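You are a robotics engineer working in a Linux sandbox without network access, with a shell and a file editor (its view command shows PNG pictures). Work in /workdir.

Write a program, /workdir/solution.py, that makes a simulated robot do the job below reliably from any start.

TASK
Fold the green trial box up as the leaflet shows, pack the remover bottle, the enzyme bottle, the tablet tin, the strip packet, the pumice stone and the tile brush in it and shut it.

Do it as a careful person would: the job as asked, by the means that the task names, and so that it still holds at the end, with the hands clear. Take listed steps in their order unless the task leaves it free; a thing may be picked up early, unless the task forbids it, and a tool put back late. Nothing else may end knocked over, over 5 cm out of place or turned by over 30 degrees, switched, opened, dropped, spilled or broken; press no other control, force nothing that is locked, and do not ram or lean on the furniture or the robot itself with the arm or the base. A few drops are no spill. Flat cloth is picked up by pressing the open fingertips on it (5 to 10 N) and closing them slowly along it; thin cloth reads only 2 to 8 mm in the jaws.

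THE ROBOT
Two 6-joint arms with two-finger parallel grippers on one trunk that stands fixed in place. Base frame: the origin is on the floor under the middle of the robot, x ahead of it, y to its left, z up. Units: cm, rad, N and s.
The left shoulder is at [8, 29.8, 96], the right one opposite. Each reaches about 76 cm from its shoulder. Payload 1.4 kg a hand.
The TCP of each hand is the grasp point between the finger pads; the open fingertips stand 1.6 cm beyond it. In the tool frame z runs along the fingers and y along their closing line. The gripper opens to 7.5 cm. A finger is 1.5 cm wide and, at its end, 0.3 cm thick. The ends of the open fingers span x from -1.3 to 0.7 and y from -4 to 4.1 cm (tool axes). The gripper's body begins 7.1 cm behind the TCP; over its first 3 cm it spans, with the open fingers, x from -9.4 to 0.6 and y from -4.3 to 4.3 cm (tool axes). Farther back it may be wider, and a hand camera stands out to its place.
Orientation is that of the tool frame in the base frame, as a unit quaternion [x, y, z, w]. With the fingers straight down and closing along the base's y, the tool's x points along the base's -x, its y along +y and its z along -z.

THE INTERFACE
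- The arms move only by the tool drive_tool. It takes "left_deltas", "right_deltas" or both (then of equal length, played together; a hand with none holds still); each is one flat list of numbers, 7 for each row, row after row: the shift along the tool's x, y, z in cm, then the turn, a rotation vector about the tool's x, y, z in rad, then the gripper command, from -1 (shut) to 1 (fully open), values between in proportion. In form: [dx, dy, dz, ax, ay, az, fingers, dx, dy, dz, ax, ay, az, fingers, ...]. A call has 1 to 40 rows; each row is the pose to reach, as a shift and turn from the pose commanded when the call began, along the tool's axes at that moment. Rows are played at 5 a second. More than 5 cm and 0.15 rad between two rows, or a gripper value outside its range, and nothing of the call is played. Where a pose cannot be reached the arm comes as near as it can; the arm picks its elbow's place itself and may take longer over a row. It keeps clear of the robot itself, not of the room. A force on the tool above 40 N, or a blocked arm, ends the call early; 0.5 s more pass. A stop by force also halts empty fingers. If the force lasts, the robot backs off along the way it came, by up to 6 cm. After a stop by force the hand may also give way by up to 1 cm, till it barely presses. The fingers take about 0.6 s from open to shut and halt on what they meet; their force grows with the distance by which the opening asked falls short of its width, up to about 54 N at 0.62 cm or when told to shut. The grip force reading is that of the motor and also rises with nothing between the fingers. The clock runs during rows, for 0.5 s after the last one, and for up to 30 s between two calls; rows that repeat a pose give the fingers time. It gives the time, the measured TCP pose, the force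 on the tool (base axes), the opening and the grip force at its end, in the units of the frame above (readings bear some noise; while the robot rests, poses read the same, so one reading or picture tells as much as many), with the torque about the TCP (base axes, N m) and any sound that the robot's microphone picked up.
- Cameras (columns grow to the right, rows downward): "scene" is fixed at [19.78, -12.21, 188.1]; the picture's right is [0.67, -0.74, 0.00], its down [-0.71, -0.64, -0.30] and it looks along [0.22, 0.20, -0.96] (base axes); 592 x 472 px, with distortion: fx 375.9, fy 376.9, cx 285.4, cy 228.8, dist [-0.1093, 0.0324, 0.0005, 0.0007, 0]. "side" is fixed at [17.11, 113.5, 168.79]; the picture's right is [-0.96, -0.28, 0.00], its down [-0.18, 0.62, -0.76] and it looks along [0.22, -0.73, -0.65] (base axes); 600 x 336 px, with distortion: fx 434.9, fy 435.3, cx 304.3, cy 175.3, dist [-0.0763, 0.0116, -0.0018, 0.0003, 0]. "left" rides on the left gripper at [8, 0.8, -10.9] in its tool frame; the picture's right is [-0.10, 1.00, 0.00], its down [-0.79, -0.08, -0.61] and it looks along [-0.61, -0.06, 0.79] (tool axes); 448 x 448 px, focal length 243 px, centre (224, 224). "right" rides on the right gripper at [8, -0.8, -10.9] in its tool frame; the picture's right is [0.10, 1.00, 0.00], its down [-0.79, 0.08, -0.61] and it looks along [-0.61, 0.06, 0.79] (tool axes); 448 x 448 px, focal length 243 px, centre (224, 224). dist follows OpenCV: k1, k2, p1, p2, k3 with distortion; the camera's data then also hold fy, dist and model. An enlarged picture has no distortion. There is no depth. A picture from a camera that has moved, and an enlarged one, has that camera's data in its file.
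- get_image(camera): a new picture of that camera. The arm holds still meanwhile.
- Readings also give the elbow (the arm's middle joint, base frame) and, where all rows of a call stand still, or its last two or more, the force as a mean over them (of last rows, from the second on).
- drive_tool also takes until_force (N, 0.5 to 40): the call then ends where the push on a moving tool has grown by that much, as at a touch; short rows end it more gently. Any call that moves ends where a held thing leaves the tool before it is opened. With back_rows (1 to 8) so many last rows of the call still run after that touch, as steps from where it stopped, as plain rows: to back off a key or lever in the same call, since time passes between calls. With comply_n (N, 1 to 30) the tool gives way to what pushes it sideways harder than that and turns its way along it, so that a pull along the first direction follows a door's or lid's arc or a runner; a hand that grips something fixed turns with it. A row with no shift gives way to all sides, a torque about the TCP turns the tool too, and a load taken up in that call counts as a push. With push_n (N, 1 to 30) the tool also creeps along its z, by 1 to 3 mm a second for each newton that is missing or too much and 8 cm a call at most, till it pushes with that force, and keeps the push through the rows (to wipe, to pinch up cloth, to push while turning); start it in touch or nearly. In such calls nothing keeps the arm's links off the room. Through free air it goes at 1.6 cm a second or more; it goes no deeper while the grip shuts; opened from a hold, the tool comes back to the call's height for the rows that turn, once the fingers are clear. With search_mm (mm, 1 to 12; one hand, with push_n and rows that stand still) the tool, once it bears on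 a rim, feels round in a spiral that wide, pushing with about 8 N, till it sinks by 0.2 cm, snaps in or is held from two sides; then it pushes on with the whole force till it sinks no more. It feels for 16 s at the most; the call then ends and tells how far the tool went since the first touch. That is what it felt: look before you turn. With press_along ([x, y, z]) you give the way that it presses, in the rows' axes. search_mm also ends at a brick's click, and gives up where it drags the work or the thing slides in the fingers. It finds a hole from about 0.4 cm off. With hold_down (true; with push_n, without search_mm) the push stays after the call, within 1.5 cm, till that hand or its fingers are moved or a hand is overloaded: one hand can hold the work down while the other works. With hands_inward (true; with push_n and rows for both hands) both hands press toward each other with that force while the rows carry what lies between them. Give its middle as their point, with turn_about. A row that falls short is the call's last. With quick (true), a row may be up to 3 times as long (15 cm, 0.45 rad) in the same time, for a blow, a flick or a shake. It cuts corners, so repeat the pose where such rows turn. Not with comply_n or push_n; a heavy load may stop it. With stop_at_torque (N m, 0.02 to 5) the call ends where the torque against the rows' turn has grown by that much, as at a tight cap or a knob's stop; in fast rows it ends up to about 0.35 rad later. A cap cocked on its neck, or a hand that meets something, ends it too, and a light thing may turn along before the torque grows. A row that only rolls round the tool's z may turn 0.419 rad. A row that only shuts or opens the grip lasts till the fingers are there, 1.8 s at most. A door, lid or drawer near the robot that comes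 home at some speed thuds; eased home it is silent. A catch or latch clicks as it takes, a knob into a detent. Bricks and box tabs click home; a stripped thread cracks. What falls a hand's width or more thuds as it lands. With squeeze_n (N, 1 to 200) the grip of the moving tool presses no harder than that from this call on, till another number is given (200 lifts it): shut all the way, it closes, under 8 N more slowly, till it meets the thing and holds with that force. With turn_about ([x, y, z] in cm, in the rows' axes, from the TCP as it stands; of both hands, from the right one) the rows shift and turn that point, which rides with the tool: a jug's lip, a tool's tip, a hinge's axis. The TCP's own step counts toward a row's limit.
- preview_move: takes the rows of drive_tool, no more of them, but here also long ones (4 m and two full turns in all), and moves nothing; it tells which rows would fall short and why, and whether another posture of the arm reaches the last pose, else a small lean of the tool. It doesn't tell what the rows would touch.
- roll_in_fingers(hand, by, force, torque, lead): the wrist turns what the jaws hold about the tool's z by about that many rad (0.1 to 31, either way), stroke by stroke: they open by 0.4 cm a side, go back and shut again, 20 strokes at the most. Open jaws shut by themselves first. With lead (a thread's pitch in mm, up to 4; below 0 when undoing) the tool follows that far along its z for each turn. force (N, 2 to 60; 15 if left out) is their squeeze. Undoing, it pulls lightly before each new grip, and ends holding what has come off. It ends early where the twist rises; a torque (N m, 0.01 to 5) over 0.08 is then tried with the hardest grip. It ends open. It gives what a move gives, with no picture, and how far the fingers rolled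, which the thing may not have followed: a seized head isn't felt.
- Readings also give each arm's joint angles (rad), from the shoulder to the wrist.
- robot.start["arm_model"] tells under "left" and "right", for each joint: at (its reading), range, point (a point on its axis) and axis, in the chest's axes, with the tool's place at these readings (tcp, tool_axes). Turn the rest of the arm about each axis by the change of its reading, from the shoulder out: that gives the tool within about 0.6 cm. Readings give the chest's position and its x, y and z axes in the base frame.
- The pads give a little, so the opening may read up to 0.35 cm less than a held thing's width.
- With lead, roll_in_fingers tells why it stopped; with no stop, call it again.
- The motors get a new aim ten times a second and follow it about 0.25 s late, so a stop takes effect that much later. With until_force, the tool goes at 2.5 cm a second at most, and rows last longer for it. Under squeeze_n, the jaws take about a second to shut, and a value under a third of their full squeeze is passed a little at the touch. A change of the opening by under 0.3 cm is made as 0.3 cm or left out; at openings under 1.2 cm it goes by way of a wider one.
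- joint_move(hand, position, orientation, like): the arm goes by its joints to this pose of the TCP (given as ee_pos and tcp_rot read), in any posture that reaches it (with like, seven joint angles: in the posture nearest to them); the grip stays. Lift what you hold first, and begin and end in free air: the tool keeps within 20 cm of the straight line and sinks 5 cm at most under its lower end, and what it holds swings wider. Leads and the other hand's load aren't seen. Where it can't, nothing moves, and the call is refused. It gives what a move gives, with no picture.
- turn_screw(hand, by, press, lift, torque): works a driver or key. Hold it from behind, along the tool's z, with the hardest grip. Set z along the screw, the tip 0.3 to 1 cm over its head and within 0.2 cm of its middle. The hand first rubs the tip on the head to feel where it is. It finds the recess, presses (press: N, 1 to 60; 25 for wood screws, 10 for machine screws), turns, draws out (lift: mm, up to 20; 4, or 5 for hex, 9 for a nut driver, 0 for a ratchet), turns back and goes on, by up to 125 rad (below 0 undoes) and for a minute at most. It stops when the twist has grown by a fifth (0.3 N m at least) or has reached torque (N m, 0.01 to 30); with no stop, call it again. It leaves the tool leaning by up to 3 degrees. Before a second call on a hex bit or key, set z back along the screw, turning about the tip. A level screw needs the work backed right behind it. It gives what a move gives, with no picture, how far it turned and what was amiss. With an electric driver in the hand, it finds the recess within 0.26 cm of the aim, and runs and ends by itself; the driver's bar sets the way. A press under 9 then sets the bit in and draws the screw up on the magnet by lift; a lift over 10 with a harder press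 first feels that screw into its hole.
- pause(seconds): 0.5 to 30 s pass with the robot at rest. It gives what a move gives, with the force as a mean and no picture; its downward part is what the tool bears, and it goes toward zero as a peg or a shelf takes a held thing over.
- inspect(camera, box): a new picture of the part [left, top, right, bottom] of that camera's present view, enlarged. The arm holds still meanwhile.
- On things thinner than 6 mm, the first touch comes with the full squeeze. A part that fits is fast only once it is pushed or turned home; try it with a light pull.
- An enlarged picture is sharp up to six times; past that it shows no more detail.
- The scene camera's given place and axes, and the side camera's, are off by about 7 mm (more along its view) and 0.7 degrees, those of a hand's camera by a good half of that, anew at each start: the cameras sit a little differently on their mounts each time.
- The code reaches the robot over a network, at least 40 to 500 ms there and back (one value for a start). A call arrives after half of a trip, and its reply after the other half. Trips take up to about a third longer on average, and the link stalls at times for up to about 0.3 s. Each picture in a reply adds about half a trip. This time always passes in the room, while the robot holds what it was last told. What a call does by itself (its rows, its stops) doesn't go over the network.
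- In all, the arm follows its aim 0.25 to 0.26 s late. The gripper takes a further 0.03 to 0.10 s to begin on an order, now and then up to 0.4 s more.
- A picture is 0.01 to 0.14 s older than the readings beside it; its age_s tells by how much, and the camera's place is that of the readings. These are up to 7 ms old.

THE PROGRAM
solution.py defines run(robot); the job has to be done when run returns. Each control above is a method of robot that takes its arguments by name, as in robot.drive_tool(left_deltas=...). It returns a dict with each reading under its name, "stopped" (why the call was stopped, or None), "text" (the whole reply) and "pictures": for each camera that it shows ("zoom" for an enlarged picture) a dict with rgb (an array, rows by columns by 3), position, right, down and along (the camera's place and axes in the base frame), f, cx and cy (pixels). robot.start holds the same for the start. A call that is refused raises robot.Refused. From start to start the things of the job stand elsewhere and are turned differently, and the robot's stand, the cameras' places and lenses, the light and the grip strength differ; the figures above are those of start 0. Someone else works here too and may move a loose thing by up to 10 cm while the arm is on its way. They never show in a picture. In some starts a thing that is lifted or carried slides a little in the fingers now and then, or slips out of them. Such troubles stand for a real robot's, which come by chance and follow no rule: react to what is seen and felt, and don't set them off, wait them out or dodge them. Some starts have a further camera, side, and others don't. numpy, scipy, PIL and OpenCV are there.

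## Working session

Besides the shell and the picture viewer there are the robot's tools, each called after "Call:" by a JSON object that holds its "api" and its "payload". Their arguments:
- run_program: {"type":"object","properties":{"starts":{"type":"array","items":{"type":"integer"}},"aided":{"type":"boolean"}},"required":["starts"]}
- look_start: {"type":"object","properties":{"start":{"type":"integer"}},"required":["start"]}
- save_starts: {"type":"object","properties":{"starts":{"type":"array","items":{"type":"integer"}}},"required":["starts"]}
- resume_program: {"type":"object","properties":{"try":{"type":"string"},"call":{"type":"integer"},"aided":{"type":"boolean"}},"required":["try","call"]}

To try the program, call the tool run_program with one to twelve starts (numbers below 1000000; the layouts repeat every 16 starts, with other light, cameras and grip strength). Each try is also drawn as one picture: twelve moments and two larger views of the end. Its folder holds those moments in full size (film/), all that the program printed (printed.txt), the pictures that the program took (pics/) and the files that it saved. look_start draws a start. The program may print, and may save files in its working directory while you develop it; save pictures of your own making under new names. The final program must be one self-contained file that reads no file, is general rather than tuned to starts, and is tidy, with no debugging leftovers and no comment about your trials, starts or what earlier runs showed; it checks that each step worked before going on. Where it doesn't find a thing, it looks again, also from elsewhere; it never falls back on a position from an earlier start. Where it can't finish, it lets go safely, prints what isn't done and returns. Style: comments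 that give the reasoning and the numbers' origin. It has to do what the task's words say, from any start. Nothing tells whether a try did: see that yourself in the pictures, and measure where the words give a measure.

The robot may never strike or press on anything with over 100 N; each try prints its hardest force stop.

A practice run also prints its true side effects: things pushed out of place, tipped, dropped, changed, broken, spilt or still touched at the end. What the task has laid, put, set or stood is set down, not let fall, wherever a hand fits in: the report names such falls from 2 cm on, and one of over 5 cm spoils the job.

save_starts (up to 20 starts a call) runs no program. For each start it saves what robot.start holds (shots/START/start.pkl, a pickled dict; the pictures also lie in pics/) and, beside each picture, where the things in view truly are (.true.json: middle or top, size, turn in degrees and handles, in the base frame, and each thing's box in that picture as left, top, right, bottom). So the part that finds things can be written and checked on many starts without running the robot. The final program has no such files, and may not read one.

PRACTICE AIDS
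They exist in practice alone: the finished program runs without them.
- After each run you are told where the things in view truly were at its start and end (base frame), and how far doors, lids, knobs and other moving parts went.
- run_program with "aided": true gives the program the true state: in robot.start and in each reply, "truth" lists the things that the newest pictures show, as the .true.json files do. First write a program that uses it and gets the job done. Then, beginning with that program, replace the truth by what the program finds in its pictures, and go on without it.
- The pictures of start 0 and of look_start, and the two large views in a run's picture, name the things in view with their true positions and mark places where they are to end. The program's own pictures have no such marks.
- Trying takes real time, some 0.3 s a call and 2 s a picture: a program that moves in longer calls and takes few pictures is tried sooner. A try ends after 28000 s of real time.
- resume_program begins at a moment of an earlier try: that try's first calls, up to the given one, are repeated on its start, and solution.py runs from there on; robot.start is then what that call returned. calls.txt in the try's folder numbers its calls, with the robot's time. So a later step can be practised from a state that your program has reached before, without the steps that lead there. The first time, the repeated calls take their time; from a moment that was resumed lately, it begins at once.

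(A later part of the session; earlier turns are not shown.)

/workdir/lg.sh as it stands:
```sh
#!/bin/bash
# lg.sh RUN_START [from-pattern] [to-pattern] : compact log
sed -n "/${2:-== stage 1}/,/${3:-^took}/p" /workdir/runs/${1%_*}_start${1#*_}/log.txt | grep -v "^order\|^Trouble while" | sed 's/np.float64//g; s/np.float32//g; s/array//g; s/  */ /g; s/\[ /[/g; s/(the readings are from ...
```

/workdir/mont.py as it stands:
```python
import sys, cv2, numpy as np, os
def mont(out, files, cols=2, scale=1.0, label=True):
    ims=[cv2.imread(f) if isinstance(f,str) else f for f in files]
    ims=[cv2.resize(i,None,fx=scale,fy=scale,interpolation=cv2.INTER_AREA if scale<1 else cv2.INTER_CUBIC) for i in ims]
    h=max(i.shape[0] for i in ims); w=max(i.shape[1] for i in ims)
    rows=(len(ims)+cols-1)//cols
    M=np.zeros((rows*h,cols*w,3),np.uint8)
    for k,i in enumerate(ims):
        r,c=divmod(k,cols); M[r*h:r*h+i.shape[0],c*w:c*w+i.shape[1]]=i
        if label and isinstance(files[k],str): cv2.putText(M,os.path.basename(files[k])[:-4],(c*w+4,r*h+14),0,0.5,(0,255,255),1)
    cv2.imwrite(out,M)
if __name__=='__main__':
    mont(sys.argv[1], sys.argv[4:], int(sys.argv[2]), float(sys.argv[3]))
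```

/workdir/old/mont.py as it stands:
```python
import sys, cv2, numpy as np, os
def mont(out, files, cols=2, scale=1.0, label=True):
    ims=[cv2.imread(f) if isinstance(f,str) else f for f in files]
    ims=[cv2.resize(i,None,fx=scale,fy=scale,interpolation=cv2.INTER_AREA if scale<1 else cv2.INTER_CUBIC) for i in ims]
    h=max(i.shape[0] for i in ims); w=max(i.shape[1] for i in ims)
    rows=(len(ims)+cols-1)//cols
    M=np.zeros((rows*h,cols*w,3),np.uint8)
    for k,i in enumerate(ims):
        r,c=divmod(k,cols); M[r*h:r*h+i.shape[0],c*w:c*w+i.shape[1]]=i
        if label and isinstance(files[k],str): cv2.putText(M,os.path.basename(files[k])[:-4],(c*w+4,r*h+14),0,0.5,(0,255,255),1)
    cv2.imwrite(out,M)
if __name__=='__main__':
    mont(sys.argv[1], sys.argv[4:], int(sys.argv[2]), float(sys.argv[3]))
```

```bash
cd /workdir && sed -n 186,196p runs/068_start11/calls.txt | cut -c1-260; ls runs/068_start11/pics | grep -E "^(19|20|21)[0-9]_.*png" | tr '\n' ' '; cat core.py; sed -n 1,507p rig.py
```

```text
186 483.0 s drive_tool
187 486.1 s drive_tool
188 491.0 s drive_tool
189 491.2 s inspect
190 491.5 s get_image
191 494.2 s drive_tool
192 495.4 s drive_tool
193 498.3 s drive_tool
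194 499.7 s drive_tool
195 502.4 s drive_tool
196 508.4 s drive_tool
190_zoom.png 191_left.png 192_right.png 197_zoom.png 198_left.png 201_left.png 203_zoom.png 204_left.png 206_left.png 209_zoom.png 210_left.png 213_left.png 215_zoom.png 216_left.png 218_left.png import re
from collections import namedtuple
from contextlib import suppress
from copy import copy
from itertools import product

import cv2
import numpy as np
from scipy.spatial import cKDTree
from scipy.spatial.distance import cdist
from scipy.spatial.transform import Rotation

HANDS = ("left", "right")
TABLE = 74.0
U, V, UP = np.eye(3)
rad = np.radians


KNOB = {}
LOG = [lambda *a: None, lambda *a: None]


def log(*a):
    LOG[0](*a)


def peek(*a):
    return LOG[1](*a)


class Trouble(Exception):
    """A step could not be done."""


def unit(v):
    v = np.array(v, float)
    return v / np.linalg.norm(v)


def wrap(angle):
    return (angle + np.pi) % (2 * np.pi) - np.pi


def turn(axis, angle):
    """Rotation matrix about a unit axis (angle in rad)."""
    return rotmat(np.multiply(axis, angle))


def rotvec(R):
    return cv2.Rodrigues(np.ascontiguousarray(R))[0].ravel()


def rotmat(v):
    return cv2.Rodrigues(np.array(v, float))[0]


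def cross(a, b):
    return a[..., [1, 2, 0]] * b[..., [2, 0, 1]] - a[..., [2, 0, 1]] * b[..., [1, 2, 0]]


def frame(z, y):
    """Tool orientation with the fingers along z, closing as nearly as possible along y."""
    z = unit(z)
    y = np.array(y, float)
    y = unit(y - z * (y @ z))
    return np.column_stack([cross(y, z), y, z])


JOINTS = [0, 1, 3, 4, 5, 6]
STIFFNESS = np.array([80, 80, 80, 10, 10, 10.0])
UPRIGHT = np.array([0, 0, 1, 1, 1, 0]) * np.pi / 2
TIP = 1.3


class Arm:
    def __init__(self, model, chest):
        self.at = np.array(model["at"])[JOINTS]
        self.limits = np.array(model["range"])[JOINTS]
        self.points = np.array(model["point"])[JOINTS] + chest
        self.axes = np.array([unit(model["axis"][j]) for j in JOINTS])
        self.tcp = np.array(model["tcp"]) + chest
        self.tool = Rotation.from_matrix(np.array(model["tool_axes"]).T).as_matrix()
        p, self.down, points, axes = self.chain(UPRIGHT)
        self.senses = np.sign((axes * [UP, V, V, V, U, UP]).sum(1))
        wrist = np.r_[points[5][:2], points[4][2]]
        self.wrist = self.down.T @ (wrist - p)
        self.links = np.diff([complex(x, z) for x, _, z in (*points[:4], wrist)])

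    def chain(self, q):
        R, t, points, axes = np.eye(3), np.zeros(3), [], []
        for point, axis, angle in zip(self.points, self.axes, q - self.at):
            points.append(R @ point + t)
            axes.append(R @ axis)
            r = turn(axis, angle)
            t, R = t + R @ (point - r @ point), R @ r
        return R @ self.tcp + t, R @ self.tool, np.array(points), np.array(axes)

    def inverse(self, p, R):
        """Joint angles for a pose, elbow up (None: too far)."""
        x, y, z = p + R @ self.wrist - self.points[0]
        yaw = np.arctan2(y, x)
        M = turn(UP, -yaw) @ R @ self.down.T
        pitch, roll, spin = np.arctan2(M[0, 2], M[2, 2]), -np.arcsin(np.clip(M[1, 2], -1, 1)), np.arctan2(M[1, 0], M[1, 1])
        shoulder, upper, fore, last = self.links
        span = complex(np.hypot(x, y), z) - shoulder - last * np.exp(-1j * pitch)
        bend = (abs(span) ** 2 - abs(upper) ** 2 - abs(fore) ** 2) / (2 * abs(upper) * abs(fore))
        if abs(bend) > 1:
            return None
        elbow = np.angle(fore / upper) + np.arccos(bend)
        lift = np.angle((upper + fore * np.exp(-1j * elbow)) / span)
        return wrap(UPRIGHT + self.senses * [yaw, lift, elbow, pitch - lift - elbow, roll, spin])


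HAND_SPHERES = np.array([(*p, 2.2) for p in np.linspace((8.85, 0, -12), (1.06, 0, -10.5), 4)]
                        + [(x, y, -6.3, 1.85) for x in (-8.85, -4.5, -0.2) for y in (-5.3, 0, 5.3)]
                        + [(-4.4, 0, z, 3.95) for z in (-11, -14, -17)])
FINGER_SPHERES = np.array([(-0.1, 0.15, 0.7, 0.7), (-0.4, 0.4, -1, 1), (-0.5, 0.9, -3, 1.2), (-3.3, 0.7, -3, 1.2)])
PLATE = np.array([-20, -42.1, 79.8]), np.array([15.7, 42.1, 85.0])


def spheres(chain, width):
    p, R, points, _ = chain
    fingers = FINGER_SPHERES + [0, width / 2, 0, 0]
    hand = np.vstack([fingers, fingers * [1, -1, 1, 1], HAND_SPHERES])
    t = np.linspace(0, 1, 7)[:, None]
    centres = np.vstack([hand[:, :3] @ R.T + p, points[4] + t[::3] * (points[3] - points[4]), points[3] + t * (points[2] - points[3])])
    return centres, np.r_[hand[:, 3], [3.95] * 3, [5.55] * 7]


def plate_gap(centres, radii):
    d = np.maximum(PLATE[0] - centres, centres - PLATE[1])
    return (np.linalg.norm(np.maximum(d, 0), axis=1) - radii).min()
from vis import *

NO_FORCE = np.zeros(6)
PARK = np.array([-0.8, 0.1, 1.6, 1.3, 1.57, 0.0])


Body = namedtuple("Body", "centres aimed radii slack")
Choice = namedtuple("Choice", "result score margin swept")
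NO_CHOICE = Choice(None, -99, -99, None)
ARM_GAP = 1.2
BALL = np.array([5.5 * unit(d) for d in product((-1, 0, 1), repeat=3) if any(d)])


def mutual_gap(a, b):
    return (np.minimum(cdist(a.centres, b.centres), cdist(a.aimed, b.aimed)) - a.radii[:, None] - b.radii).min()


class Hand(Arm):
    def __init__(self, name, start):
        super().__init__(start["arm_model"][name], np.array(start["chest position"]))
        self.name = name
        self.side = 1 if name == "left" else -1
        self.lag_middle = np.array([0, -2, -3, 1, 0, 0]) / 1000
        self.lag_half = np.array([5.5, 27, 16, 11, 13, 13]) / 1000
        self.backlash = np.array([3, 1, 0.5, 1, 2, 1.5]) / 1000
        self.way = np.zeros(6)
        self.q = np.array(start[name + "_joint angles"])[JOINTS]
        self.goal, self.sent = self.q.copy(), self.q.copy()
        self.opening = self.width = start[name + "_width"]
        self.force, self.felt = NO_FORCE, np.zeros(3)
        self.set_error(np.zeros(18))
        eye, axes = pose_of(start["pictures"][name])
        R = Rotation.from_quat(start[name + "_tcp_rot"]).as_matrix()
        self.mount = R.T @ (eye - start[name + "_ee_pos"]), R.T @ axes
        self.load, self.astray = None, False

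    def set_error(self, x):
        self.error = np.array(x)
        self.base_turn, self.camera_turn = rotmat(x[6:9]), rotmat(x[15:18])
        self.base_shift = self.points[0] - self.base_turn @ self.points[0] + x[9:12]

    def true_chain(self, q):
        p, R, points, axes = self.chain(q + self.error[:6])
        B = self.base_turn
        return B @ p + self.base_shift, B @ R, points @ B.T + self.base_shift, axes @ B.T

    def pose(self, q):
        return self.true_chain(q)[:2]

    def ik(self, p, R):
        q = self.inverse(self.base_turn.T @ (p - self.base_shift), self.base_turn.T @ R)
        return None if q is None else q - self.error[:6]

    def reach(self, p, R):
        """Joint angles for a pose on a line; it may be missed by 1 cm of reach or by 0.1 rad at a stop."""
        for short in (0, 0.5, 1):
            q = self.ik(p - short * unit(p - self.points[1]), R)
            if q is not None and np.abs(np.clip(q, *self.limits.T) - q).max() < 0.1:
                return q
        raise Trouble(f"the {self.name} arm can't reach {np.round(p, 1)}")

    def links_now(self):
        return self.q - self.way * self.backlash

    def now(self):
        return self.pose(self.links_now())

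    def camera(self, q):
        p, R = self.pose(q)
        return p + R @ (self.mount[0] + self.error[12:15]), R @ self.mount[1] @ self.camera_turn

    def push(self, q, load):
        """How far the joints' aims must lie beyond q for the tool to exert this force (N) and moment about the TCP (N cm)."""
        if not load.any():
            return 0.0
        p, _, points, axes = self.true_chain(q)
        return (cross(axes, p - points) @ load[:3] + axes @ load[3:]) / 100 / STIFFNESS

    def hardness(self, q):
        """Upright stiffness at the TCP (N/cm): the higher, the more the joints' friction upsets a light touch."""
        p, _, points, axes = self.true_chain(q)
        J = cross(axes, p - points).T
        return np.linalg.inv(J / (100 * STIFFNESS) @ J.T)[2, 2]

    def body(self, q, width, force=NO_FORCE):
        """The arm's spheres where they truly are, and where the controller takes its aim to be."""
        aim = q + self.push(q, force)
        chain = self.chain(aim)
        (centres, radii), (aimed, _) = spheres(self.true_chain(q), width), spheres(chain, width)
        stretch = np.abs(self.links[1:3]).sum() - np.linalg.norm(cross(chain[2][3] - chain[2][1], chain[3][1]))
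        stops = min(np.minimum(a - self.limits[:, 0], self.limits[:, 1] - a).min() for a in (q, aim)) - 0.03
        return Body(centres, aimed, radii, min(20 * stops, 2 * stretch - 0.5, plate_gap(aimed, radii) - 0.9, plate_gap(centres, radii) + 0.3))

    def body_now(self):
        return self.body(self.goal, self.opening, self.force)

    def solids(self, whole=True):
        """Convex solids that enclose the fingers and the rest of the hand, and those for the links."""
        p, R, points, _ = self.true_chain(self.links_now())
        half = self.width / 2
        finger = np.array([(x, half + y, z) for xs, ys, z in (((-1.2, 1), (-0.3, 0.6), 1.9), ((-6.5, 1), (-0.3, 2.2), -3), ((-9, 1), (-0.3, 3), -7)) for x in xs for y in ys])
        parts = [finger, finger * [1, -1, 1], list(product((-9.8, 1.2), (-7, 7), (-5, -9)))]
        if whole:
            parts += [list(product((-8.6, 0), (-4.2, 4.2), (-9, -20))), list(product((0, 11), (-2.2, 2.2), (-8.5, -14)))]
        return [np.array(part) @ R.T + p for part in parts] + [np.vstack([a + BALL, b + BALL]) for a, b in zip(points[:4], points[1:5]) if whole]


class Frame:
    """Axes that lie on the table."""

    def __init__(self, x=0.0, y=0.0, yaw=0.0):
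        self.place(x, y, yaw)

    def place(self, x, y, yaw):
        self.p, self.yaw, self.R = np.array([x, y, TABLE]), yaw, turn(UP, yaw)

    def at(self, *place):
        return self.p + self.R @ np.array(place, float)

    def local(self, points):
        return (points - self.p) @ self.R


def apart(a, b):
    """How far (cm) two places of the box lie apart at its walls."""
    return np.linalg.norm(a.p - b.p) + 15 * abs(wrap(a.yaw - b.yaw))


def panel_cloud(outline, spacing=0.9):
    polygon = np.array(outline, np.float32)
    lo, hi = polygon.min(0), polygon.max(0)
    grid = [(u, v) for u in np.linspace(lo[0], hi[0], int((hi[0] - lo[0]) / spacing) + 2)
            for v in np.linspace(lo[1], hi[1], int((hi[1] - lo[1]) / spacing) + 2)]
    return np.array([(u, v, 0) for u, v in grid if cv2.pointPolygonTest(polygon, (float(u), float(v)), True) > -0.2])


PANEL_CLOUDS = {name: panel_cloud(panel[3]) for name, panel in PANELS.items()}


class Box(Frame):
    def __init__(self, x, y, yaw, angles={}):
        super().__init__(x, y, yaw)
        self.angles = dict(angles)

    def seen_from(self, view):
        return view.R.T @ self.R, view.R.T @ (self.p - view.p)

    def plates(self):
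        """The panels' corners in the box frame."""
        return faces(np.eye(3), np.zeros(3), panel_poses(self.angles))

    def cloud(self, names=PANELS):
        poses = panel_poses(self.angles)
        return np.vstack([PANEL_CLOUDS[n] @ poses[n][0].T + poses[n][1] for n in names]) @ self.R.T + self.p


class To:
    """A waypoint: where a point of the tool is to be, the tool's orientation, its opening and the force it exerts."""

    def __init__(self, hand, place, R, point, width, force, rows):
        self.hand, self.place, self.R, self.point = hand, place, R, point
        self.width, self.force, self.rows = width, np.r_[force, cross(R @ point, force)], rows

    def joints(self):
        return self.hand.ik(self.place - self.R @ self.point, self.R)


def leaning(azimuth, tilt, spin):
    """Tool orientation with the hand leaning tilt degrees toward azimuth; spin 0 puts the camera on that side too."""
    return turn(UP, rad(azimuth)) @ turn(V, rad(tilt)) @ turn(UP, rad(spin)) @ frame(-UP, -V)


def tip_corners(width):
    return np.array([(x, s * (width / 2 + t), TIP) for x in (-0.85, 0.65) for t in (0, 0.3) for s in (1, -1)])


def lowest(R, width):
    """The fingertip's corner that is nearest the table, in the tool frame."""
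    C = tip_corners(width)
    return C[np.argmin(C @ R[2])]


class Finger:
    """A point of a hand, steered in a frame on the table."""

    def __init__(self, hand, frame, R, width=0.0, point=None):
        self.hand, self.frame, self.R, self.width = hand, frame, R, width
        self.point = lowest(R, width) if point is None else np.array(point, float)
        self.level, self.trim = 0.0, np.zeros(3)

    def to(self, place, force=(0, 0, 0), rows=1, R=None, width=None, point=None):
        F = self.frame
        return To(self.hand, F.at(*(place + self.trim)) + self.level * UP, F.R @ (self.R if R is None else R),
                  self.point if point is None else np.array(point, float), self.width if width is None else width,
                  F.R @ np.array(force, float), rows)

    def where(self, point=None):
        p, R = self.hand.now()
        return self.frame.local(p + R @ (self.point if point is None else point)) - self.level * UP


class Cloud:
    def __init__(self, *parts):
        self.tree = cKDTree(np.vstack([*parts, [0, 0, -1000]]))

    def gap(self, centres, radii):
        return (self.tree.query(centres, distance_upper_bound=12)[0] - radii).min()


def subdivided(rows):
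    """The rows with others put between them, so that no step passes the drive's limits of 5 cm and 0.15 rad."""
    fine = {hand: [(hand.sent, hand.opening, hand.goal, hand.way, hand.force)] for hand in rows}
    for step in zip(*rows.values()):
        parts = 1
        for hand, row in zip(rows, step):
            (p0, R0), (p1, R1) = hand.chain(fine[hand][-1][0])[:2], hand.chain(row[0])[:2]
            parts = max(parts, int(max(np.linalg.norm(p1 - p0) / 4.6, np.linalg.norm(rotvec(R0.T @ R1)) / 0.14)) + 1)
        for hand, row in zip(rows, step):
            last = fine[hand][-1]
            fine[hand] += [tuple(a + (b - a) * i / parts for a, b in zip(last, row)) for i in range(1, parts + 1)]
    return {hand: r[1:] for hand, r in fine.items()}


class Rig:
    def __init__(self, robot):
        self.robot = robot
        self.hands = {h: Hand(h, robot.start) for h in HANDS}
        self.left, self.right = self.hands["left"], self.hands["right"]
        self.left.other, self.right.other = self.right, self.left
        self.fixed = {c: View(p) for c, p in robot.start["pictures"].items() if c not in HANDS}
        self.box, self.holder, self.edge, self.clicks, self.strokes = None, None, None, 0, 0
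        self.obstacles, self.items, self.wood = {}, {}, {}

    def read(self, reply):
        self.reply = reply
        self.clicks += str(reply.get("heard")).count("click")
        for h, hand in self.hands.items():
            hand.q = np.array(reply[h + "_joint angles"])[JOINTS]
            hand.width = reply[h + "_width"]
            hand.felt = np.array(reply.get(h + "_mean force", reply[h + "_wrist_force"]))

    def pause(self, seconds):
        self.read(self.robot.pause(seconds=seconds))

    def play(self, paths, rest=2, dither=0, period=1, **options):
        """paths: hand -> rows of (joint angles, opening, force)."""
        count = max(map(len, paths.values())) + rest
        rows = {}
        for hand, path in paths.items():
            last, way, rows[hand] = hand.links_now(), hand.way, []
            for k, (q, width, force) in enumerate(path + [path[-1]] * (count - len(path))):
                way = np.clip(way + (q - last) / 0.002, -1, 1)
                shake = dither * (-1) ** (k // period) * (k < count - 1) * np.array([1, 1, -1, 1, 1, 1])
                sent = q + hand.lag_middle + (shake if dither else way) * hand.lag_half + way * hand.backlash + hand.push(q, force)
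                rows[hand].append((np.clip(sent, hand.limits[:, 0] + 0.005, hand.limits[:, 1] - 0.005), width, q, way, force))
                last = q
        while rows[hand]:
            rows = self.send(subdivided(rows), options)

    def send(self, rows, options):
        """Play as many of the rows as one call takes; returns those that are left."""
        deltas = {}
        for hand, r in rows.items():
            p0, R0 = hand.chain(hand.sent)[:2]
            flat = []
            for row in r[:40]:
                p, R = hand.chain(row[0])[:2]
                flat += [*(R0.T @ (p - p0)), *rotvec(R0.T @ R), np.clip(row[1] / 3.75 - 1, -1, 1)]
            deltas[hand.name + "_deltas"] = [float(x) for x in flat]
        reply = self.robot.drive_tool(**deltas, **options)
        self.read(reply)
        stopped, row = reply["stopped"], re.search(r"row (\d+)", reply["stopped"] or "")
        played = int(row[1]) if row else 40
        for hand, r in rows.items():
            hand.sent, hand.opening, hand.goal, hand.way, hand.force = r[:played][-1]
        left = {hand: r[played:] for hand, r in rows.items()}
        short = [f"{k}: {v}" for k, v in reply.items() if "out of reach" in k]
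        if stopped or short:
            log("STOP", stopped, short, [(h.name, h.felt, round(mutual_gap(h.body_now(), h.other.body_now()), 1), round(h.body_now().slack, 1)) for h in self.hands.values()])
        if stopped:
            # A stop sets the commanded poses of both hands to the measured ones.
            count = max(map(len, left.values())) + 1
            for hand in self.hands.values():
                rest = [(hand.sent, hand.opening, hand.goal, hand.way, hand.force)] + left.get(hand, [])
                left[hand] = rest + rest[-1:] * (count - len(rest))
                hand.sent, hand.goal, hand.force, hand.astray = hand.q.copy(), hand.q.copy(), NO_FORCE, True
            # Card that gives way between the fingers is taken for a thing that has dropped out of them.
            if "left the tool" not in stopped or any(hand.load is not None for hand in rows):
                raise Trouble(stopped)
        for hand in rows:
            hand.astray |= any(line.startswith(hand.name) for line in short)
        if any(float(cm) > 1.5 for line in short for cm in re.findall(r"short by ([\d.]+) cm", line)):
            raise Trouble("a pose was out of reach")
        return left

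    def line(self, hand, waypoints, speed):
        (p, R), width, force, point, rows = hand.pose(hand.goal), hand.opening, hand.force, waypoints[0].point, []
        place = p + R @ point
        for w in waypoints:
            spin = rotvec(R.T @ w.R)
            n = max(w.rows, int(np.ceil(max(np.linalg.norm(w.place - place), 12 * np.linalg.norm(spin)) / (speed / 5) - 1e-6)))
            for t in np.arange(1, n + 1) / n:
                r = R @ rotmat(t * spin)
                q = hand.reach(place + t * (w.place - place) - r @ (point + t * (w.point - point)), r)
                rows.append((q, width + t * (w.width - width), force + t * (w.force - force)))
            place, R, width, force, point = w.place, w.R, w.width, w.force, w.point
        return rows

    def move(self, *waypoints, speed=8.0, **options):
        """Straight lines through the waypoints of one or both hands; speed in cm/s."""
        ways = {}
        for w in waypoints:
            ways.setdefault(w.hand, []).append(w)
        self.play({hand: self.line(hand, w, speed) for hand, w in ways.items()}, **options)

    def swing(self, routes, width):
        """Move in joint space through free air; routes: hand -> joint angles to pass through."""
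        paths = {}
        for hand, stops in routes.items():
            path, last = paths.setdefault(hand, []), hand.goal
            for q in stops:
                n = int(np.max(np.abs(q - last) / [.09, .09, .1, .13, .13, .135])) + 1
                steps = np.arange(1, n + 1) / n
                if q is stops[-1]:
                    steps = 1 - (1 - np.arange(1, n + 4) / (n + 3)) ** 1.5
                path += [(last + t * (q - last), width, NO_FORCE) for t in steps]
                last = q
        self.play(paths, rest=2)

    def surroundings(self):
        return Cloud(*self.obstacles.values(), *([self.box.cloud()] if self.box else []))

    def travel(self, hand, q, width=None):
        """Swing to q by the first of several routes that keeps clear of everything."""
        width = hand.opening if width is None else width
        wide = max(width, hand.opening)
        cloud, other = self.surroundings(), hand.other.body_now()

        def gaps(q):
            centres, _, radii, slack = body = hand.body(q, wide)
            if hand.load is not None:
                p, R = hand.pose(q)
                centres, radii = np.vstack([centres, hand.load @ R.T + p]), np.r_[radii, [1.0] * len(hand.load)]
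            return np.array([cloud.gap(centres, radii), (centres[:, 2] - radii).min() - TABLE, mutual_gap(body, other) - 1, slack + 1.5])

        ends = [(end, np.minimum(gaps(end) - 0.3, 2.0)) for end in (hand.goal, q)]

        def shortfall(stops, enough):
            worst = 0.0
            for a, b in zip([hand.goal] + stops, stops):
                for t in np.linspace(0, 1, int(np.abs(b - a).max() / 0.05) + 2)[1:]:
                    at = a + t * (b - a)
                    need = np.minimum(*(least + 5 * np.abs(at - end).max() for end, least in ends))
                    worst = max(worst, (np.minimum(need, 2.0) - gaps(at)).max())
                    if worst > enough:
                        return worst
            return worst

        def lifted(q, height, back):
            p, R = hand.pose(q)
            above = hand.ik(p + height * UP - back * R[:, 2], R)
            return [] if above is None else [np.clip(above, hand.limits[:, 0] + 0.06, hand.limits[:, 1] - 0.06)]

        def routes():
            yield []
            rng = np.random.default_rng(0)
            high = (hand.goal + q) / 2 * [1, 0, 0, 0, 0.5, 1] + [0, 0.05, 1.5, 1.0, 0.785, 0]
            for middle in [[], [high]] + [[high + rng.normal(0, [.4, .2, .3, .4, .3, .3])] for _ in range(25)]:
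                for height, back in ((3, 3), (8, 0), (2, 8), (15, 0)):
                    yield lifted(hand.goal, height, back) + middle + lifted(q, height, back)

        best = 1e9, None
        for via in routes():
            best = min(best, (shortfall(via + [q], best[0]), via + [q]), key=lambda b: b[0])
            if best[0] <= 0:
                break
        log("   travel", hand.name, q, "vias", len(best[1]) - 1, "short", round(best[0], 1))
        if best[0] > 2.0:
            raise Trouble(f"the {hand.name} arm has no free way")
        self.swing({hand: best[1]}, width)
        if (hand.astray or np.abs(hand.q - q).max() > 0.06) and hand.body_now().slack > 1:
            self.realign(hand)

    def realign(self, hand):
        """Rows count from the commanded pose, which a stop leaves unknown: a joint move sets it anew."""
        p, R = hand.chain(hand.sent)[:2]
        self.read(self.robot.joint_move(hand=hand.name, position=p.tolist(), orientation=Rotation.from_matrix(R).as_quat().tolist(),
                                        like=np.insert(hand.sent, 2, 0).tolist()))
        log("realign", 1000 * (hand.q - hand.goal))
        hand.astray = False

    def go(self, waypoint):
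        q = waypoint.joints()
        if q is None or waypoint.hand.body(q, waypoint.width).slack < -1:
            raise Trouble(f"the {waypoint.hand.name} arm can't reach {np.round(waypoint.place, 1)}")
        other = waypoint.hand.other
        if not (self.holder and self.holder.hand is other) and mutual_gap(waypoint.hand.body(q, waypoint.width), other.body_now()) < 6:
            self.park(other)
        self.travel(waypoint.hand, q, waypoint.width)

    def park(self, hand):
        if np.abs(hand.goal - PARK).max() > 0.05:
            self.travel(hand, PARK)

    def back_off(self):
        """After trouble: stop pushing, let go of the card, and draw both hands back along their fingers."""
        hands = sorted(self.hands.values(), key=lambda hand: bool(self.holder) and self.holder.hand is hand)
        self.holder = None
        for hand in hands:
            (p, R), hand.goal, hand.load = hand.now(), hand.links_now(), None
            here = To(hand, p, R, np.zeros(3), max(hand.opening, min(hand.width + 2, 7.5)), np.zeros(3), 4)
            for way in (UP - 6 * R[:, 2], 6 * UP, 2 * UP - 2 * R[:, 2]) if np.abs(hand.goal - PARK).max() > 0.2 else ():
                with suppress(Trouble):
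                    self.move(here, To(hand, p + way, R, np.zeros(3), here.width, np.zeros(3), 1), squeeze_n=200)
                    break
        for hand in hands + hands[:1]:
            with suppress(Trouble):
                self.park(hand)

    def station(self, x, y, yaw, angles={}):
        """A place for the box, given relative to where the arms really stand."""
        postures = [(hand, hand.inverse(np.array([40, 0, 77]), leaning(180, 0, 0))) for hand in self.hands.values()]
        shift = np.mean([hand.pose(q)[0] - hand.chain(q)[0] for hand, q in postures], 0)
        leaflet = self.obstacles["leaflet"]
        foot = leaflet[np.abs(leaflet[:, 1]) < 15, 0].min(initial=99)
        return Box(min(x + shift[0], foot - 15), y + shift[1], rad(yaw), angles)

    def look(self, camera, box=None):
        reply = self.robot.get_image(camera=camera) if box is None else self.robot.inspect(camera=camera, box=[int(b) for b in box])
        self.clicks += str(reply.get("heard")).count("click")
        view = View(next(iter(reply["pictures"].values())), self.wood.get(camera, WOOD))
        view.camera = camera
        if camera in HANDS:
            view.q = self.hands[camera].links_now()
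            view.p, view.R = self.hands[camera].camera(view.q)
        else:
            view.p, view.R = self.fixed[camera].p, self.fixed[camera].R
        view.hide([np.array(list(product(*zip(*PLATE)))), *(solid for hand in self.hands.values() for solid in hand.solids(hand.name != camera))])
        return view

    def zoom(self, camera, points, margin=10):
        whole = self.fixed[camera]
        px = whole.project(points)
        return self.look(camera, [*np.clip(px.min(0) - margin, 0, whole.size - 60), *np.clip(px.max(0) + margin, 60, whole.size)])


class Site:
    """What a step's hands have to keep clear of: the walls may be touched by the fingers only."""

    def __init__(self, obstacles, walls=(), other=None):
        self.obstacles, self.walls, self.other = Cloud(*obstacles), Cloud(*walls), other

    def rate(self, cost, result, waypoints):
        """The least room (cm) that these waypoints leave to stops, plate, table and obstacles, and what that is worth."""
        least, bodies = 9.0, []
        for w in waypoints:
            q = w.joints()
            if q is None:
                return NO_CHOICE
            centres, _, radii, slack = body = w.hand.body(q, w.width, w.force)
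            least = min(least, slack, (centres[8:, 2] - radii[8:]).min() - TABLE - 0.3)
            if least > -1.5:
                least = min(least, self.obstacles.gap(centres, radii) - 0.5, self.walls.gap(centres[8:], radii[8:]),
                            mutual_gap(body, self.other) - ARM_GAP if self.other else 9)
            if least <= -1.5:
                return NO_CHOICE
            bodies.append(body)
        swept = Body(*(np.concatenate(part) for part in list(zip(*bodies))[:3]), least)
        return Choice(result, worth(least) - cost, least, swept)

    def rank(self, options):
        """options: (cost, result, waypoints)."""
        return sorted((c for c in (self.rate(*o) for o in options) if c.result is not None), key=lambda c: -c.score)

    def choose(self, options):
        best = NO_CHOICE
        for option in sorted(options, key=lambda o: o[0]):
            if -option[0] <= best.score:
                break
            best = max(best, self.rate(*option), key=lambda c: c.score)
        return best


def chosen(choice, what):
    log("PLAN", what, round(choice.score, 1), round(choice.margin, 1))
    if choice.result is None:
        raise Trouble(f"the hands find no room to {what}")
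    return choice.result


def worth(margin):
    return -2 * max(1.5 - margin, 0) - 8 * max(-margin, 0)


def pair(firsts, seconds, cost=lambda a, b: 0):
    """The best two choices, one of each ranked list, that keep clear of each other."""
    best = NO_CHOICE
    for a in firsts:
        for b in seconds:
            if a.score + b.score <= best.score:
                break
            score = a.score + b.score - cost(a.result, b.result)
            if score > best.score:
                gap = mutual_gap(a.swept, b.swept) - ARM_GAP
                if gap > -1 and score + worth(gap) > best.score:
                    best = Choice((a.result, b.result), score + worth(gap), min(a.margin, b.margin, gap), None)
    return best
```

```bash
cd /workdir && cat devh.py | head -110; P=runs/068_start11/pics; ls $P | grep -E "^(20[3-9]|21[0-9]|22[0-9])_.*png" | tr '\n' ' '; ls runs/068_start11/film | head -20
```

```text
"""development harness: logging, truth, checkpoints"""
import numpy as np, pickle, sys, cv2, time, traceback, os
import core
np.set_printoptions(precision=2,suppress=True,linewidth=260)
FILE=open('log.txt','w')
def say(*a): print(*a,file=FILE,flush=True)
core.LOG[0]=say
import job
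from job import *
SH={'left side':'near','right side':'far','left back ear':'near back ear','right back ear':'far back ear','left front ear':'near front ear','right front ear':'far front ear',
    'front wall':'front','wall top':'top','inner wall':'inner','back wall':'back','lid':'lid','lid flap':'flap','left lid wing':'near wing','right lid wing':'far wing'}
def short(n): return n.replace('near ','n').replace('far ','f').replace('back ear','BE').replace('front ear','FE')
TIMES={}
class Proxy:
    def __init__(s,robot,n=0,truth=None):
        s.r=robot; s.n=n; s.start=robot.start; s.Refused=robot.Refused; s.truth=truth or {}; s.moved=n; s.t=0; s.note(robot.start)
    def note(s,r):
        for t in r.get('truth',[]) or []:
            n=t['name'].replace('green trial box ',''); s.truth[SH.get(n,n)]=dict(t,seen=s.n)
    def __getattr__(s,name):
        def f(**k):
            s.n+=1; t=time.time(); r=getattr(s.r,name)(**k); s.last=r
            if name in('get_image','inspect'): s.note(r)
            else: s.moved=s.n
            c=TIMES.setdefault(name,[0,0,0]); c[0]+=1; c[1]+=time.time()-t; now=r.get('t',s.t); c[2]+=now-s.t; s.t=now
            x=[f'{a}:{b}' for a,b in r.items() if not any(w in a for w in('left_','right_','chest','joints allow','pictures','text','truth','taken','times','stop','out of reach')) and a!='t' and b is not None]
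            if x: say('   #',s.n,x)
            return r
        return f
    def fresh(s): return {n:t for n,t in s.truth.items() if t['seen']>s.moved}
look0=Rig.look
def look(rig,camera,box=None):
    v=look0(rig,camera,box)
    if isinstance(rig.robot,Proxy):
        p=dict(next(iter(rig.robot.last['pictures'].values()))); p['rgb']=cv2.imencode('.png',p['rgb'])[1]
        v.meta=dict(pic=p,camera=camera,p=v.p,R=v.R,wood=rig.wood.get(camera,WOOD),solids=[np.array(list(product(*zip(*PLATE))))]+[s for h in rig.hands.values() for s in h.solids(h.name!=camera)])
    return v
Rig.look=look
def unpack(m):
    v=View(dict(m['pic'],rgb=cv2.imdecode(m['pic']['rgb'],1)),m['wood']); v.p,v.R,v.camera=m['p'],m['R'],m['camera']; v.hide(m['solids']); return v
def mine(rig,t):
    """a true place in the program's frame"""
    a,b=rig.first; return Frame(*a.at(*b.local(np.array(t['centre'])))[:2],rad(t['yaw'])+a.yaw-b.yaw)
def angles(T): return ' '.join(f"{short(k)}={t['now']:.0f}" for k,t in sorted(T.items()) if 'now' in t and (abs(t['now'])>1.5 or k in('far','near','front')))
def hooks(rig,assist=False,pics=('shut',)):
    P=rig.robot; os.makedirs('obs',exist_ok=True)
    def peek(tag,*a):
        T=P.fresh()
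        if tag=='observed':
            views,free,place,before=a; b=rig.box; t=T.get('green trial box')
            if not hasattr(rig,'first') and P.truth: t0=P.truth['green trial box']; rig.first=Frame(*b.p[:2],b.yaw),Frame(*t0['centre'][:2],rad(t0['yaw']))
            true=t and mine(rig,t)
            pickle.dump(dict(views=[v.meta for v in views],free=free,before=(place,before),box=(*b.p[:2],b.yaw),angles=b.angles,truth=T,true=true and (*true.p[:2],true.yaw)),open(f'obs/{P.n:03d}.pkl','wb'))
            err=true and np.r_[true.local(b.p)[:2],np.degrees(wrap(b.yaw-true.yaw))]
            bad=[n for n in free if n in T and abs(T[n]['now']-b.angles[n])>8]+(['pose'] if t and not b.angles.get('base') and apart(true,b)>0.8 else [])
            say(f'  [{P.n} t{P.t:.0f}]','VISBAD '+str(bad) if bad else 'est',b.p[:2],round(np.degrees(b.yaw),1),{short(n):round(b.angles[n]) for n in free},'err',err,'TRUE',angles(T))
            if assist:
                for n in bad:
                    if n=='pose': b.place(*true.p[:2],true.yaw)
                    else: b.angles[n]=T[n]['now']
        elif tag=='item':
            view,kind,found=a; t=T.get(kind.name); true=t and mine(rig,t)
            pickle.dump(dict(views=[view.meta],kind=kind.name,found=(found.p,found.R),truth=T),open(f'obs/{P.n:03d}_item.pkl','wb'))
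            if t: say(f'  [{P.n}] item err',true.local(found.p)[:2],round((np.degrees(found.yaw-true.yaw)+90)%180-90),'z',t['centre'][2],'tilt',t['tilt'],'in box',rig.box.local(true.p)[:2])
        elif P.truth:
            cam=rig.holder.hand.other.name if rig.holder else 'scene'; v=rig.look(cam)
            if tag in pics: keep(v,f'{tag}{P.n}_{cam}')
            say(f'  [{P.n}] {tag}:',angles(P.fresh()))
    core.LOG[1]=peek
def keep(view,name,box=None):
    im=view.rgb[:,:,::-1]; im=np.clip(im*(110/np.median(im)),0,255).astype(np.uint8)
    if box is not None:
        im[np.isnan(view.card)]//=2
        for x in rim(view,*box.seen_from(view),panel_poses(box.angles)).px: cv2.circle(im,tuple(np.round(x).astype(int)),1,(0,0,255),-1)
    if name: cv2.imwrite(name+'.png',im)
    return im
def save(rig):
    P=rig.robot; rig.robot=None; reply,rig.reply=getattr(rig,'reply',None),None; fixed=rig.fixed; rig.fixed={c:copy(v) for c,v in fixed.items()}
    for v in rig.fixed.values(): v.rgb=v.tint=v.card=None
    pickle.dump((rig,P.n,P.truth),open(f'obs/st_{P.n}.pkl','wb')); rig.robot,rig.reply,rig.fixed=P,reply,fixed
def load(robot,run,n):
    rig,n,truth=pickle.load(open(f'/workdir/runs/{run}/obs/st_{n}.pkl','rb')); rig.robot=robot and Proxy(robot,n,truth); return rig
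def play(rig,first=0,last=8,**k):
    """the job's stages with a checkpoint before each step"""
    hooks(rig,**k)
    def logger(*a):
        if a[0]=='STEP': save(rig); a=(*a,f'@{rig.robot.n}',f't{rig.robot.t:.0f}',time.strftime('%H:%M'))
        if not a[0].startswith('   travel') or a[-1]>0: say(*a)
    core.LOG[0]=logger
    for number in range(first,last+1):
        logger('STEP',f'== stage {number}')
        try: STAGES[number][1](rig)
        except (Trouble,rig.robot.Refused) as e:
            say('FAILED',number,e,[f"{f.name}:{f.lineno}" for f in traceback.extract_tb(sys.exc_info()[2])][1:]); rig.back_off(); return
    logger('STEP','== end'); say('DONE')
def guard(f):
    def run(robot):
        t=time.time(); say('began',time.strftime('%H:%M:%S'))
        try: f(robot)
        except Exception: say("EXC",[f"{f.name}:{f.lineno}" for f in traceback.extract_tb(sys.exc_info()[2])][1:],repr(sys.exc_info()[1]))
        say('took %.0f s, cpu %.0f'%(time.time()-t,time.process_time()),'calls,real,robot:',{k:np.round(v).tolist() for k,v in TIMES.items()})
    return run
job.print=say
def explain(rig,ways,walls=(),others=()):
    for w in ways:
        q=w.joints()
        if q is None: print('  no ik'); continue
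        H=w.hand; c,a,r,sl=b=H.body(q,w.width,w.force)
        print('  q',q,'plate %.1f %.1f'%(plate_gap(c,r),plate_gap(a,r)),'slack %.1f'%sl,'table %.1f'%((c[8:,2]-r[8:]).min()-TABLE),
          ' '.join('%s %.1f'%(k[:4],Cloud(o).gap(c,r)) for k,o in rig.obstacles.items() if Cloud(o).gap(c,r)<3),'walls %.1f'%Cloud(*walls).gap(c[8:],r[8:]),'other %.1f'%min([mutual_gap(b,o) for o in others]+[99]))
203_zoom.png 204_left.png 206_left.png 209_zoom.png 210_left.png 213_left.png 215_zoom.png 216_left.png 218_left.png 224_zoom.png 225_right.png 00_0s.png
01_32s.png
02_57s.png
03_97s.png
04_175s.png
05_257s.png
06_365s.png
07_509s.png
08_709s.png
09_927s.png
10_1032s.png
11_1172s.png
```

```bash
cd /workdir && P=runs/068_start11/pics; ls $P | grep -E "^(22[0-9]|23[0-9]|24[0-9])_.*png" | tr '\n' ' '; python mont.py v/m.png 2 0.9 $P/224_zoom.png $P/225_right.png; sed -n 179,204p runs/068_start11/calls.txt | tr '\n' ';'
```

```text
224_zoom.png 225_right.png 236_zoom.png 238_right.png 243_zoom.png 244_right.png 247_right.png 249_zoom.png 179 465.5 s get_image;180 468.6 s drive_tool;181 468.8 s inspect;182 469.1 s get_image;183 472.6 s drive_tool;184 472.8 s get_image;185 475.8 s drive_tool;186 483.0 s drive_tool;187 486.1 s drive_tool;188 491.0 s drive_tool;189 491.2 s inspect;190 491.5 s get_image;191 494.2 s drive_tool;192 495.4 s drive_tool;193 498.3 s drive_tool;194 499.7 s drive_tool;195 502.4 s drive_tool;196 508.4 s drive_tool;197 509.3 s joint_move;198 514.0 s drive_tool;199 514.9 s joint_move;200 515.1 s inspect;201 521.9 s drive_tool;202 522.1 s get_image;203 527.6 s drive_tool;204 530.7 s drive_tool;
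```

View /workdir/v/m.png

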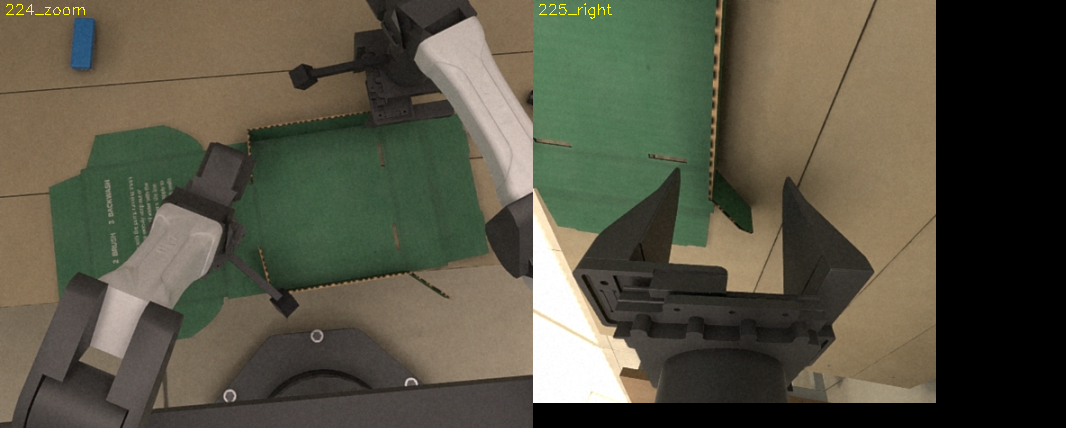

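```bash
cd /workdir && k=0; for s in 9 12 4 10 15 8 11 0 1 7 13 2; do echo "## $s knob $((k%2)): $(W=200 ./lg.sh 068_$s '== stage 3' '== stage 4' | grep -E 'pried|under|STEP fold the front' | sed -E 's/.*pried:.*front=([-0-9]*).*/pried \1/; s/ under (\[[^]]*\]).*/under\1/; s/STEP.*/|/' | tr '\n' ' ')"; k=$((k+1)); done; for s in 9 12 4 10 15 8 11 0 1 7 13 2; do echo "## $s: $(W=200 ./lg.sh 068_$s '== stage 4' '== stage 5' | grep -E 'heard|^ shut|drag|pressed|STEP roll|TROUBLE' | sed -E "s/.*heard.*/CLICK/; s/ (shut|drag|pressed) \[([^]]*)\].*/\1(\2)/; s/STEP.*/|/; s/TROUBLE.*/TROUBLE/" | tr '\n' ' ') $(W=200 ./lg.sh 068_$s '== stage 4' '== stage 5' | grep -E 'est|VISBAD' | tail -1 | sed 's/.*TRUE//')"; done
```

```text
## 9 knob 0: | pried 0 under[-0.07 -0.49 0.58] 
## 12 knob 1: | pried -0 under[-0.2 1. 1.04] 
## 4 knob 0: | pried 4 under[-0.11 -1.74 0.39] 
## 10 knob 1: | pried 0 under[0.04 0.65 0.87] 
## 15 knob 0: | pried 1 under[0.7 -3.44 0.24] pried 0 under[-0.12 0.98 1.06] 
## 8 knob 1: | pried -0 under[-0.12 -1.85 0.42] 
## 11 knob 0: | pried 0 under[-0.22 0.49 0.6 ] 
## 0 knob 1: | pried -0 under[-0.26 0.55 0.69] 
## 1 knob 0: | pried -0 under[-0.26 0.79 0.89] 
## 7 knob 1: | pried -0 under[-0.18 0.54 0.74] 
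## 13 knob 0: |  [217] pried: far=91 fBE=86 inner=-2 near=92 nBE=85 nFE=86 top=12 under[-0.1 0.55 0.75] 
## 2 knob 1: |  [293] pried: far=89 fBE=86 fFE=83 inner=-2 near=91 nBE=84 top=12 under[-0.17 0.96 0.94] 
## 9: | shut(-0.13 -8.51 2.82) CLICK TROUBLE   
## 12: | shut(-0.16 -8.81 1.54) CLICK drag(-0.1 -8.72 0.91) pressed(-0.21 -8.82 5.18)   fBE=86 fFE=90 front=90 inner=100 nBE=83 nFE=90 top=79
## 4: | shut(-0.15 -8.34 2.55) drag(0.08 -8.74 0.5 ) CLICK pressed(-0.34 -8.61 5.28)   fBE=86 fFE=90 front=90 inner=98 nBE=86 nFE=90 top=81
## 10: | shut(0.32 -8.08 2.05) drag(0.55 -8.32 0.36) pressed(-1.25 -9.9 1.5 ) | CLICK shut(-0.15 -9.1 1.62) drag(-0.14 -9.11 0.76) pressed(-0.23 -8.66 5.39)   fBE=81 fFE=90 front=90 inner=93 nBE=83 nFE=90 top=86
## 15: | shut(-0.16 -8.41 2.63) CLICK TROUBLE   
## 8: | shut(-0.2 -8.96 1.68) CLICK drag(-0.07 -8.83 0.81) pressed(-0.28 -8.6 5.22)   fBE=84 fFE=90 front=90 inner=93 nBE=82 nFE=90 top=86
## 11: | shut(-0.17 -8.6 2.77) CLICK drag(0.03 -8.97 0.76) pressed(-0.29 -8.56 5.56)   fBE=86 fFE=90 front=90 inner=91 nBE=82 nFE=90 top=88
## 0: | CLICK shut(-0.18 -8.66 1.65) drag(-0.15 -8.6 0.8 ) pressed(-0.14 -8.73 5.46)   fBE=84 fFE=90 front=90 inner=100 nBE=82 nFE=90 top=80
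## 1: | shut(-0.13 -8.71 2.91) CLICK drag(-0.02 -9.11 0.57) pressed(-0.21 -8.64 5.49)   fBE=85 fFE=90 front=90 inner=90 nBE=82 nFE=90 top=89
## 7: | shut(-0.2 -8.6 2.98) CLICK TROUBLE   
## 13: | shut(-0.23 -8.06 2.4 ) CLICK drag(-0.29 -8.41 1.02) pressed(-0.24 -8.84 5.13)   fBE=86 fFE=90 front=90 inner=99 nBE=85 nFE=90 top=80
## 2: | shut(-0.11 -8.16 2.95) drag(0.11 -8.91 0.43) CLICK pressed(-0.32 -8.72 5.29)   fBE=86 fFE=90 front=90 inner=98 nBE=83 nFE=90 top=81
```

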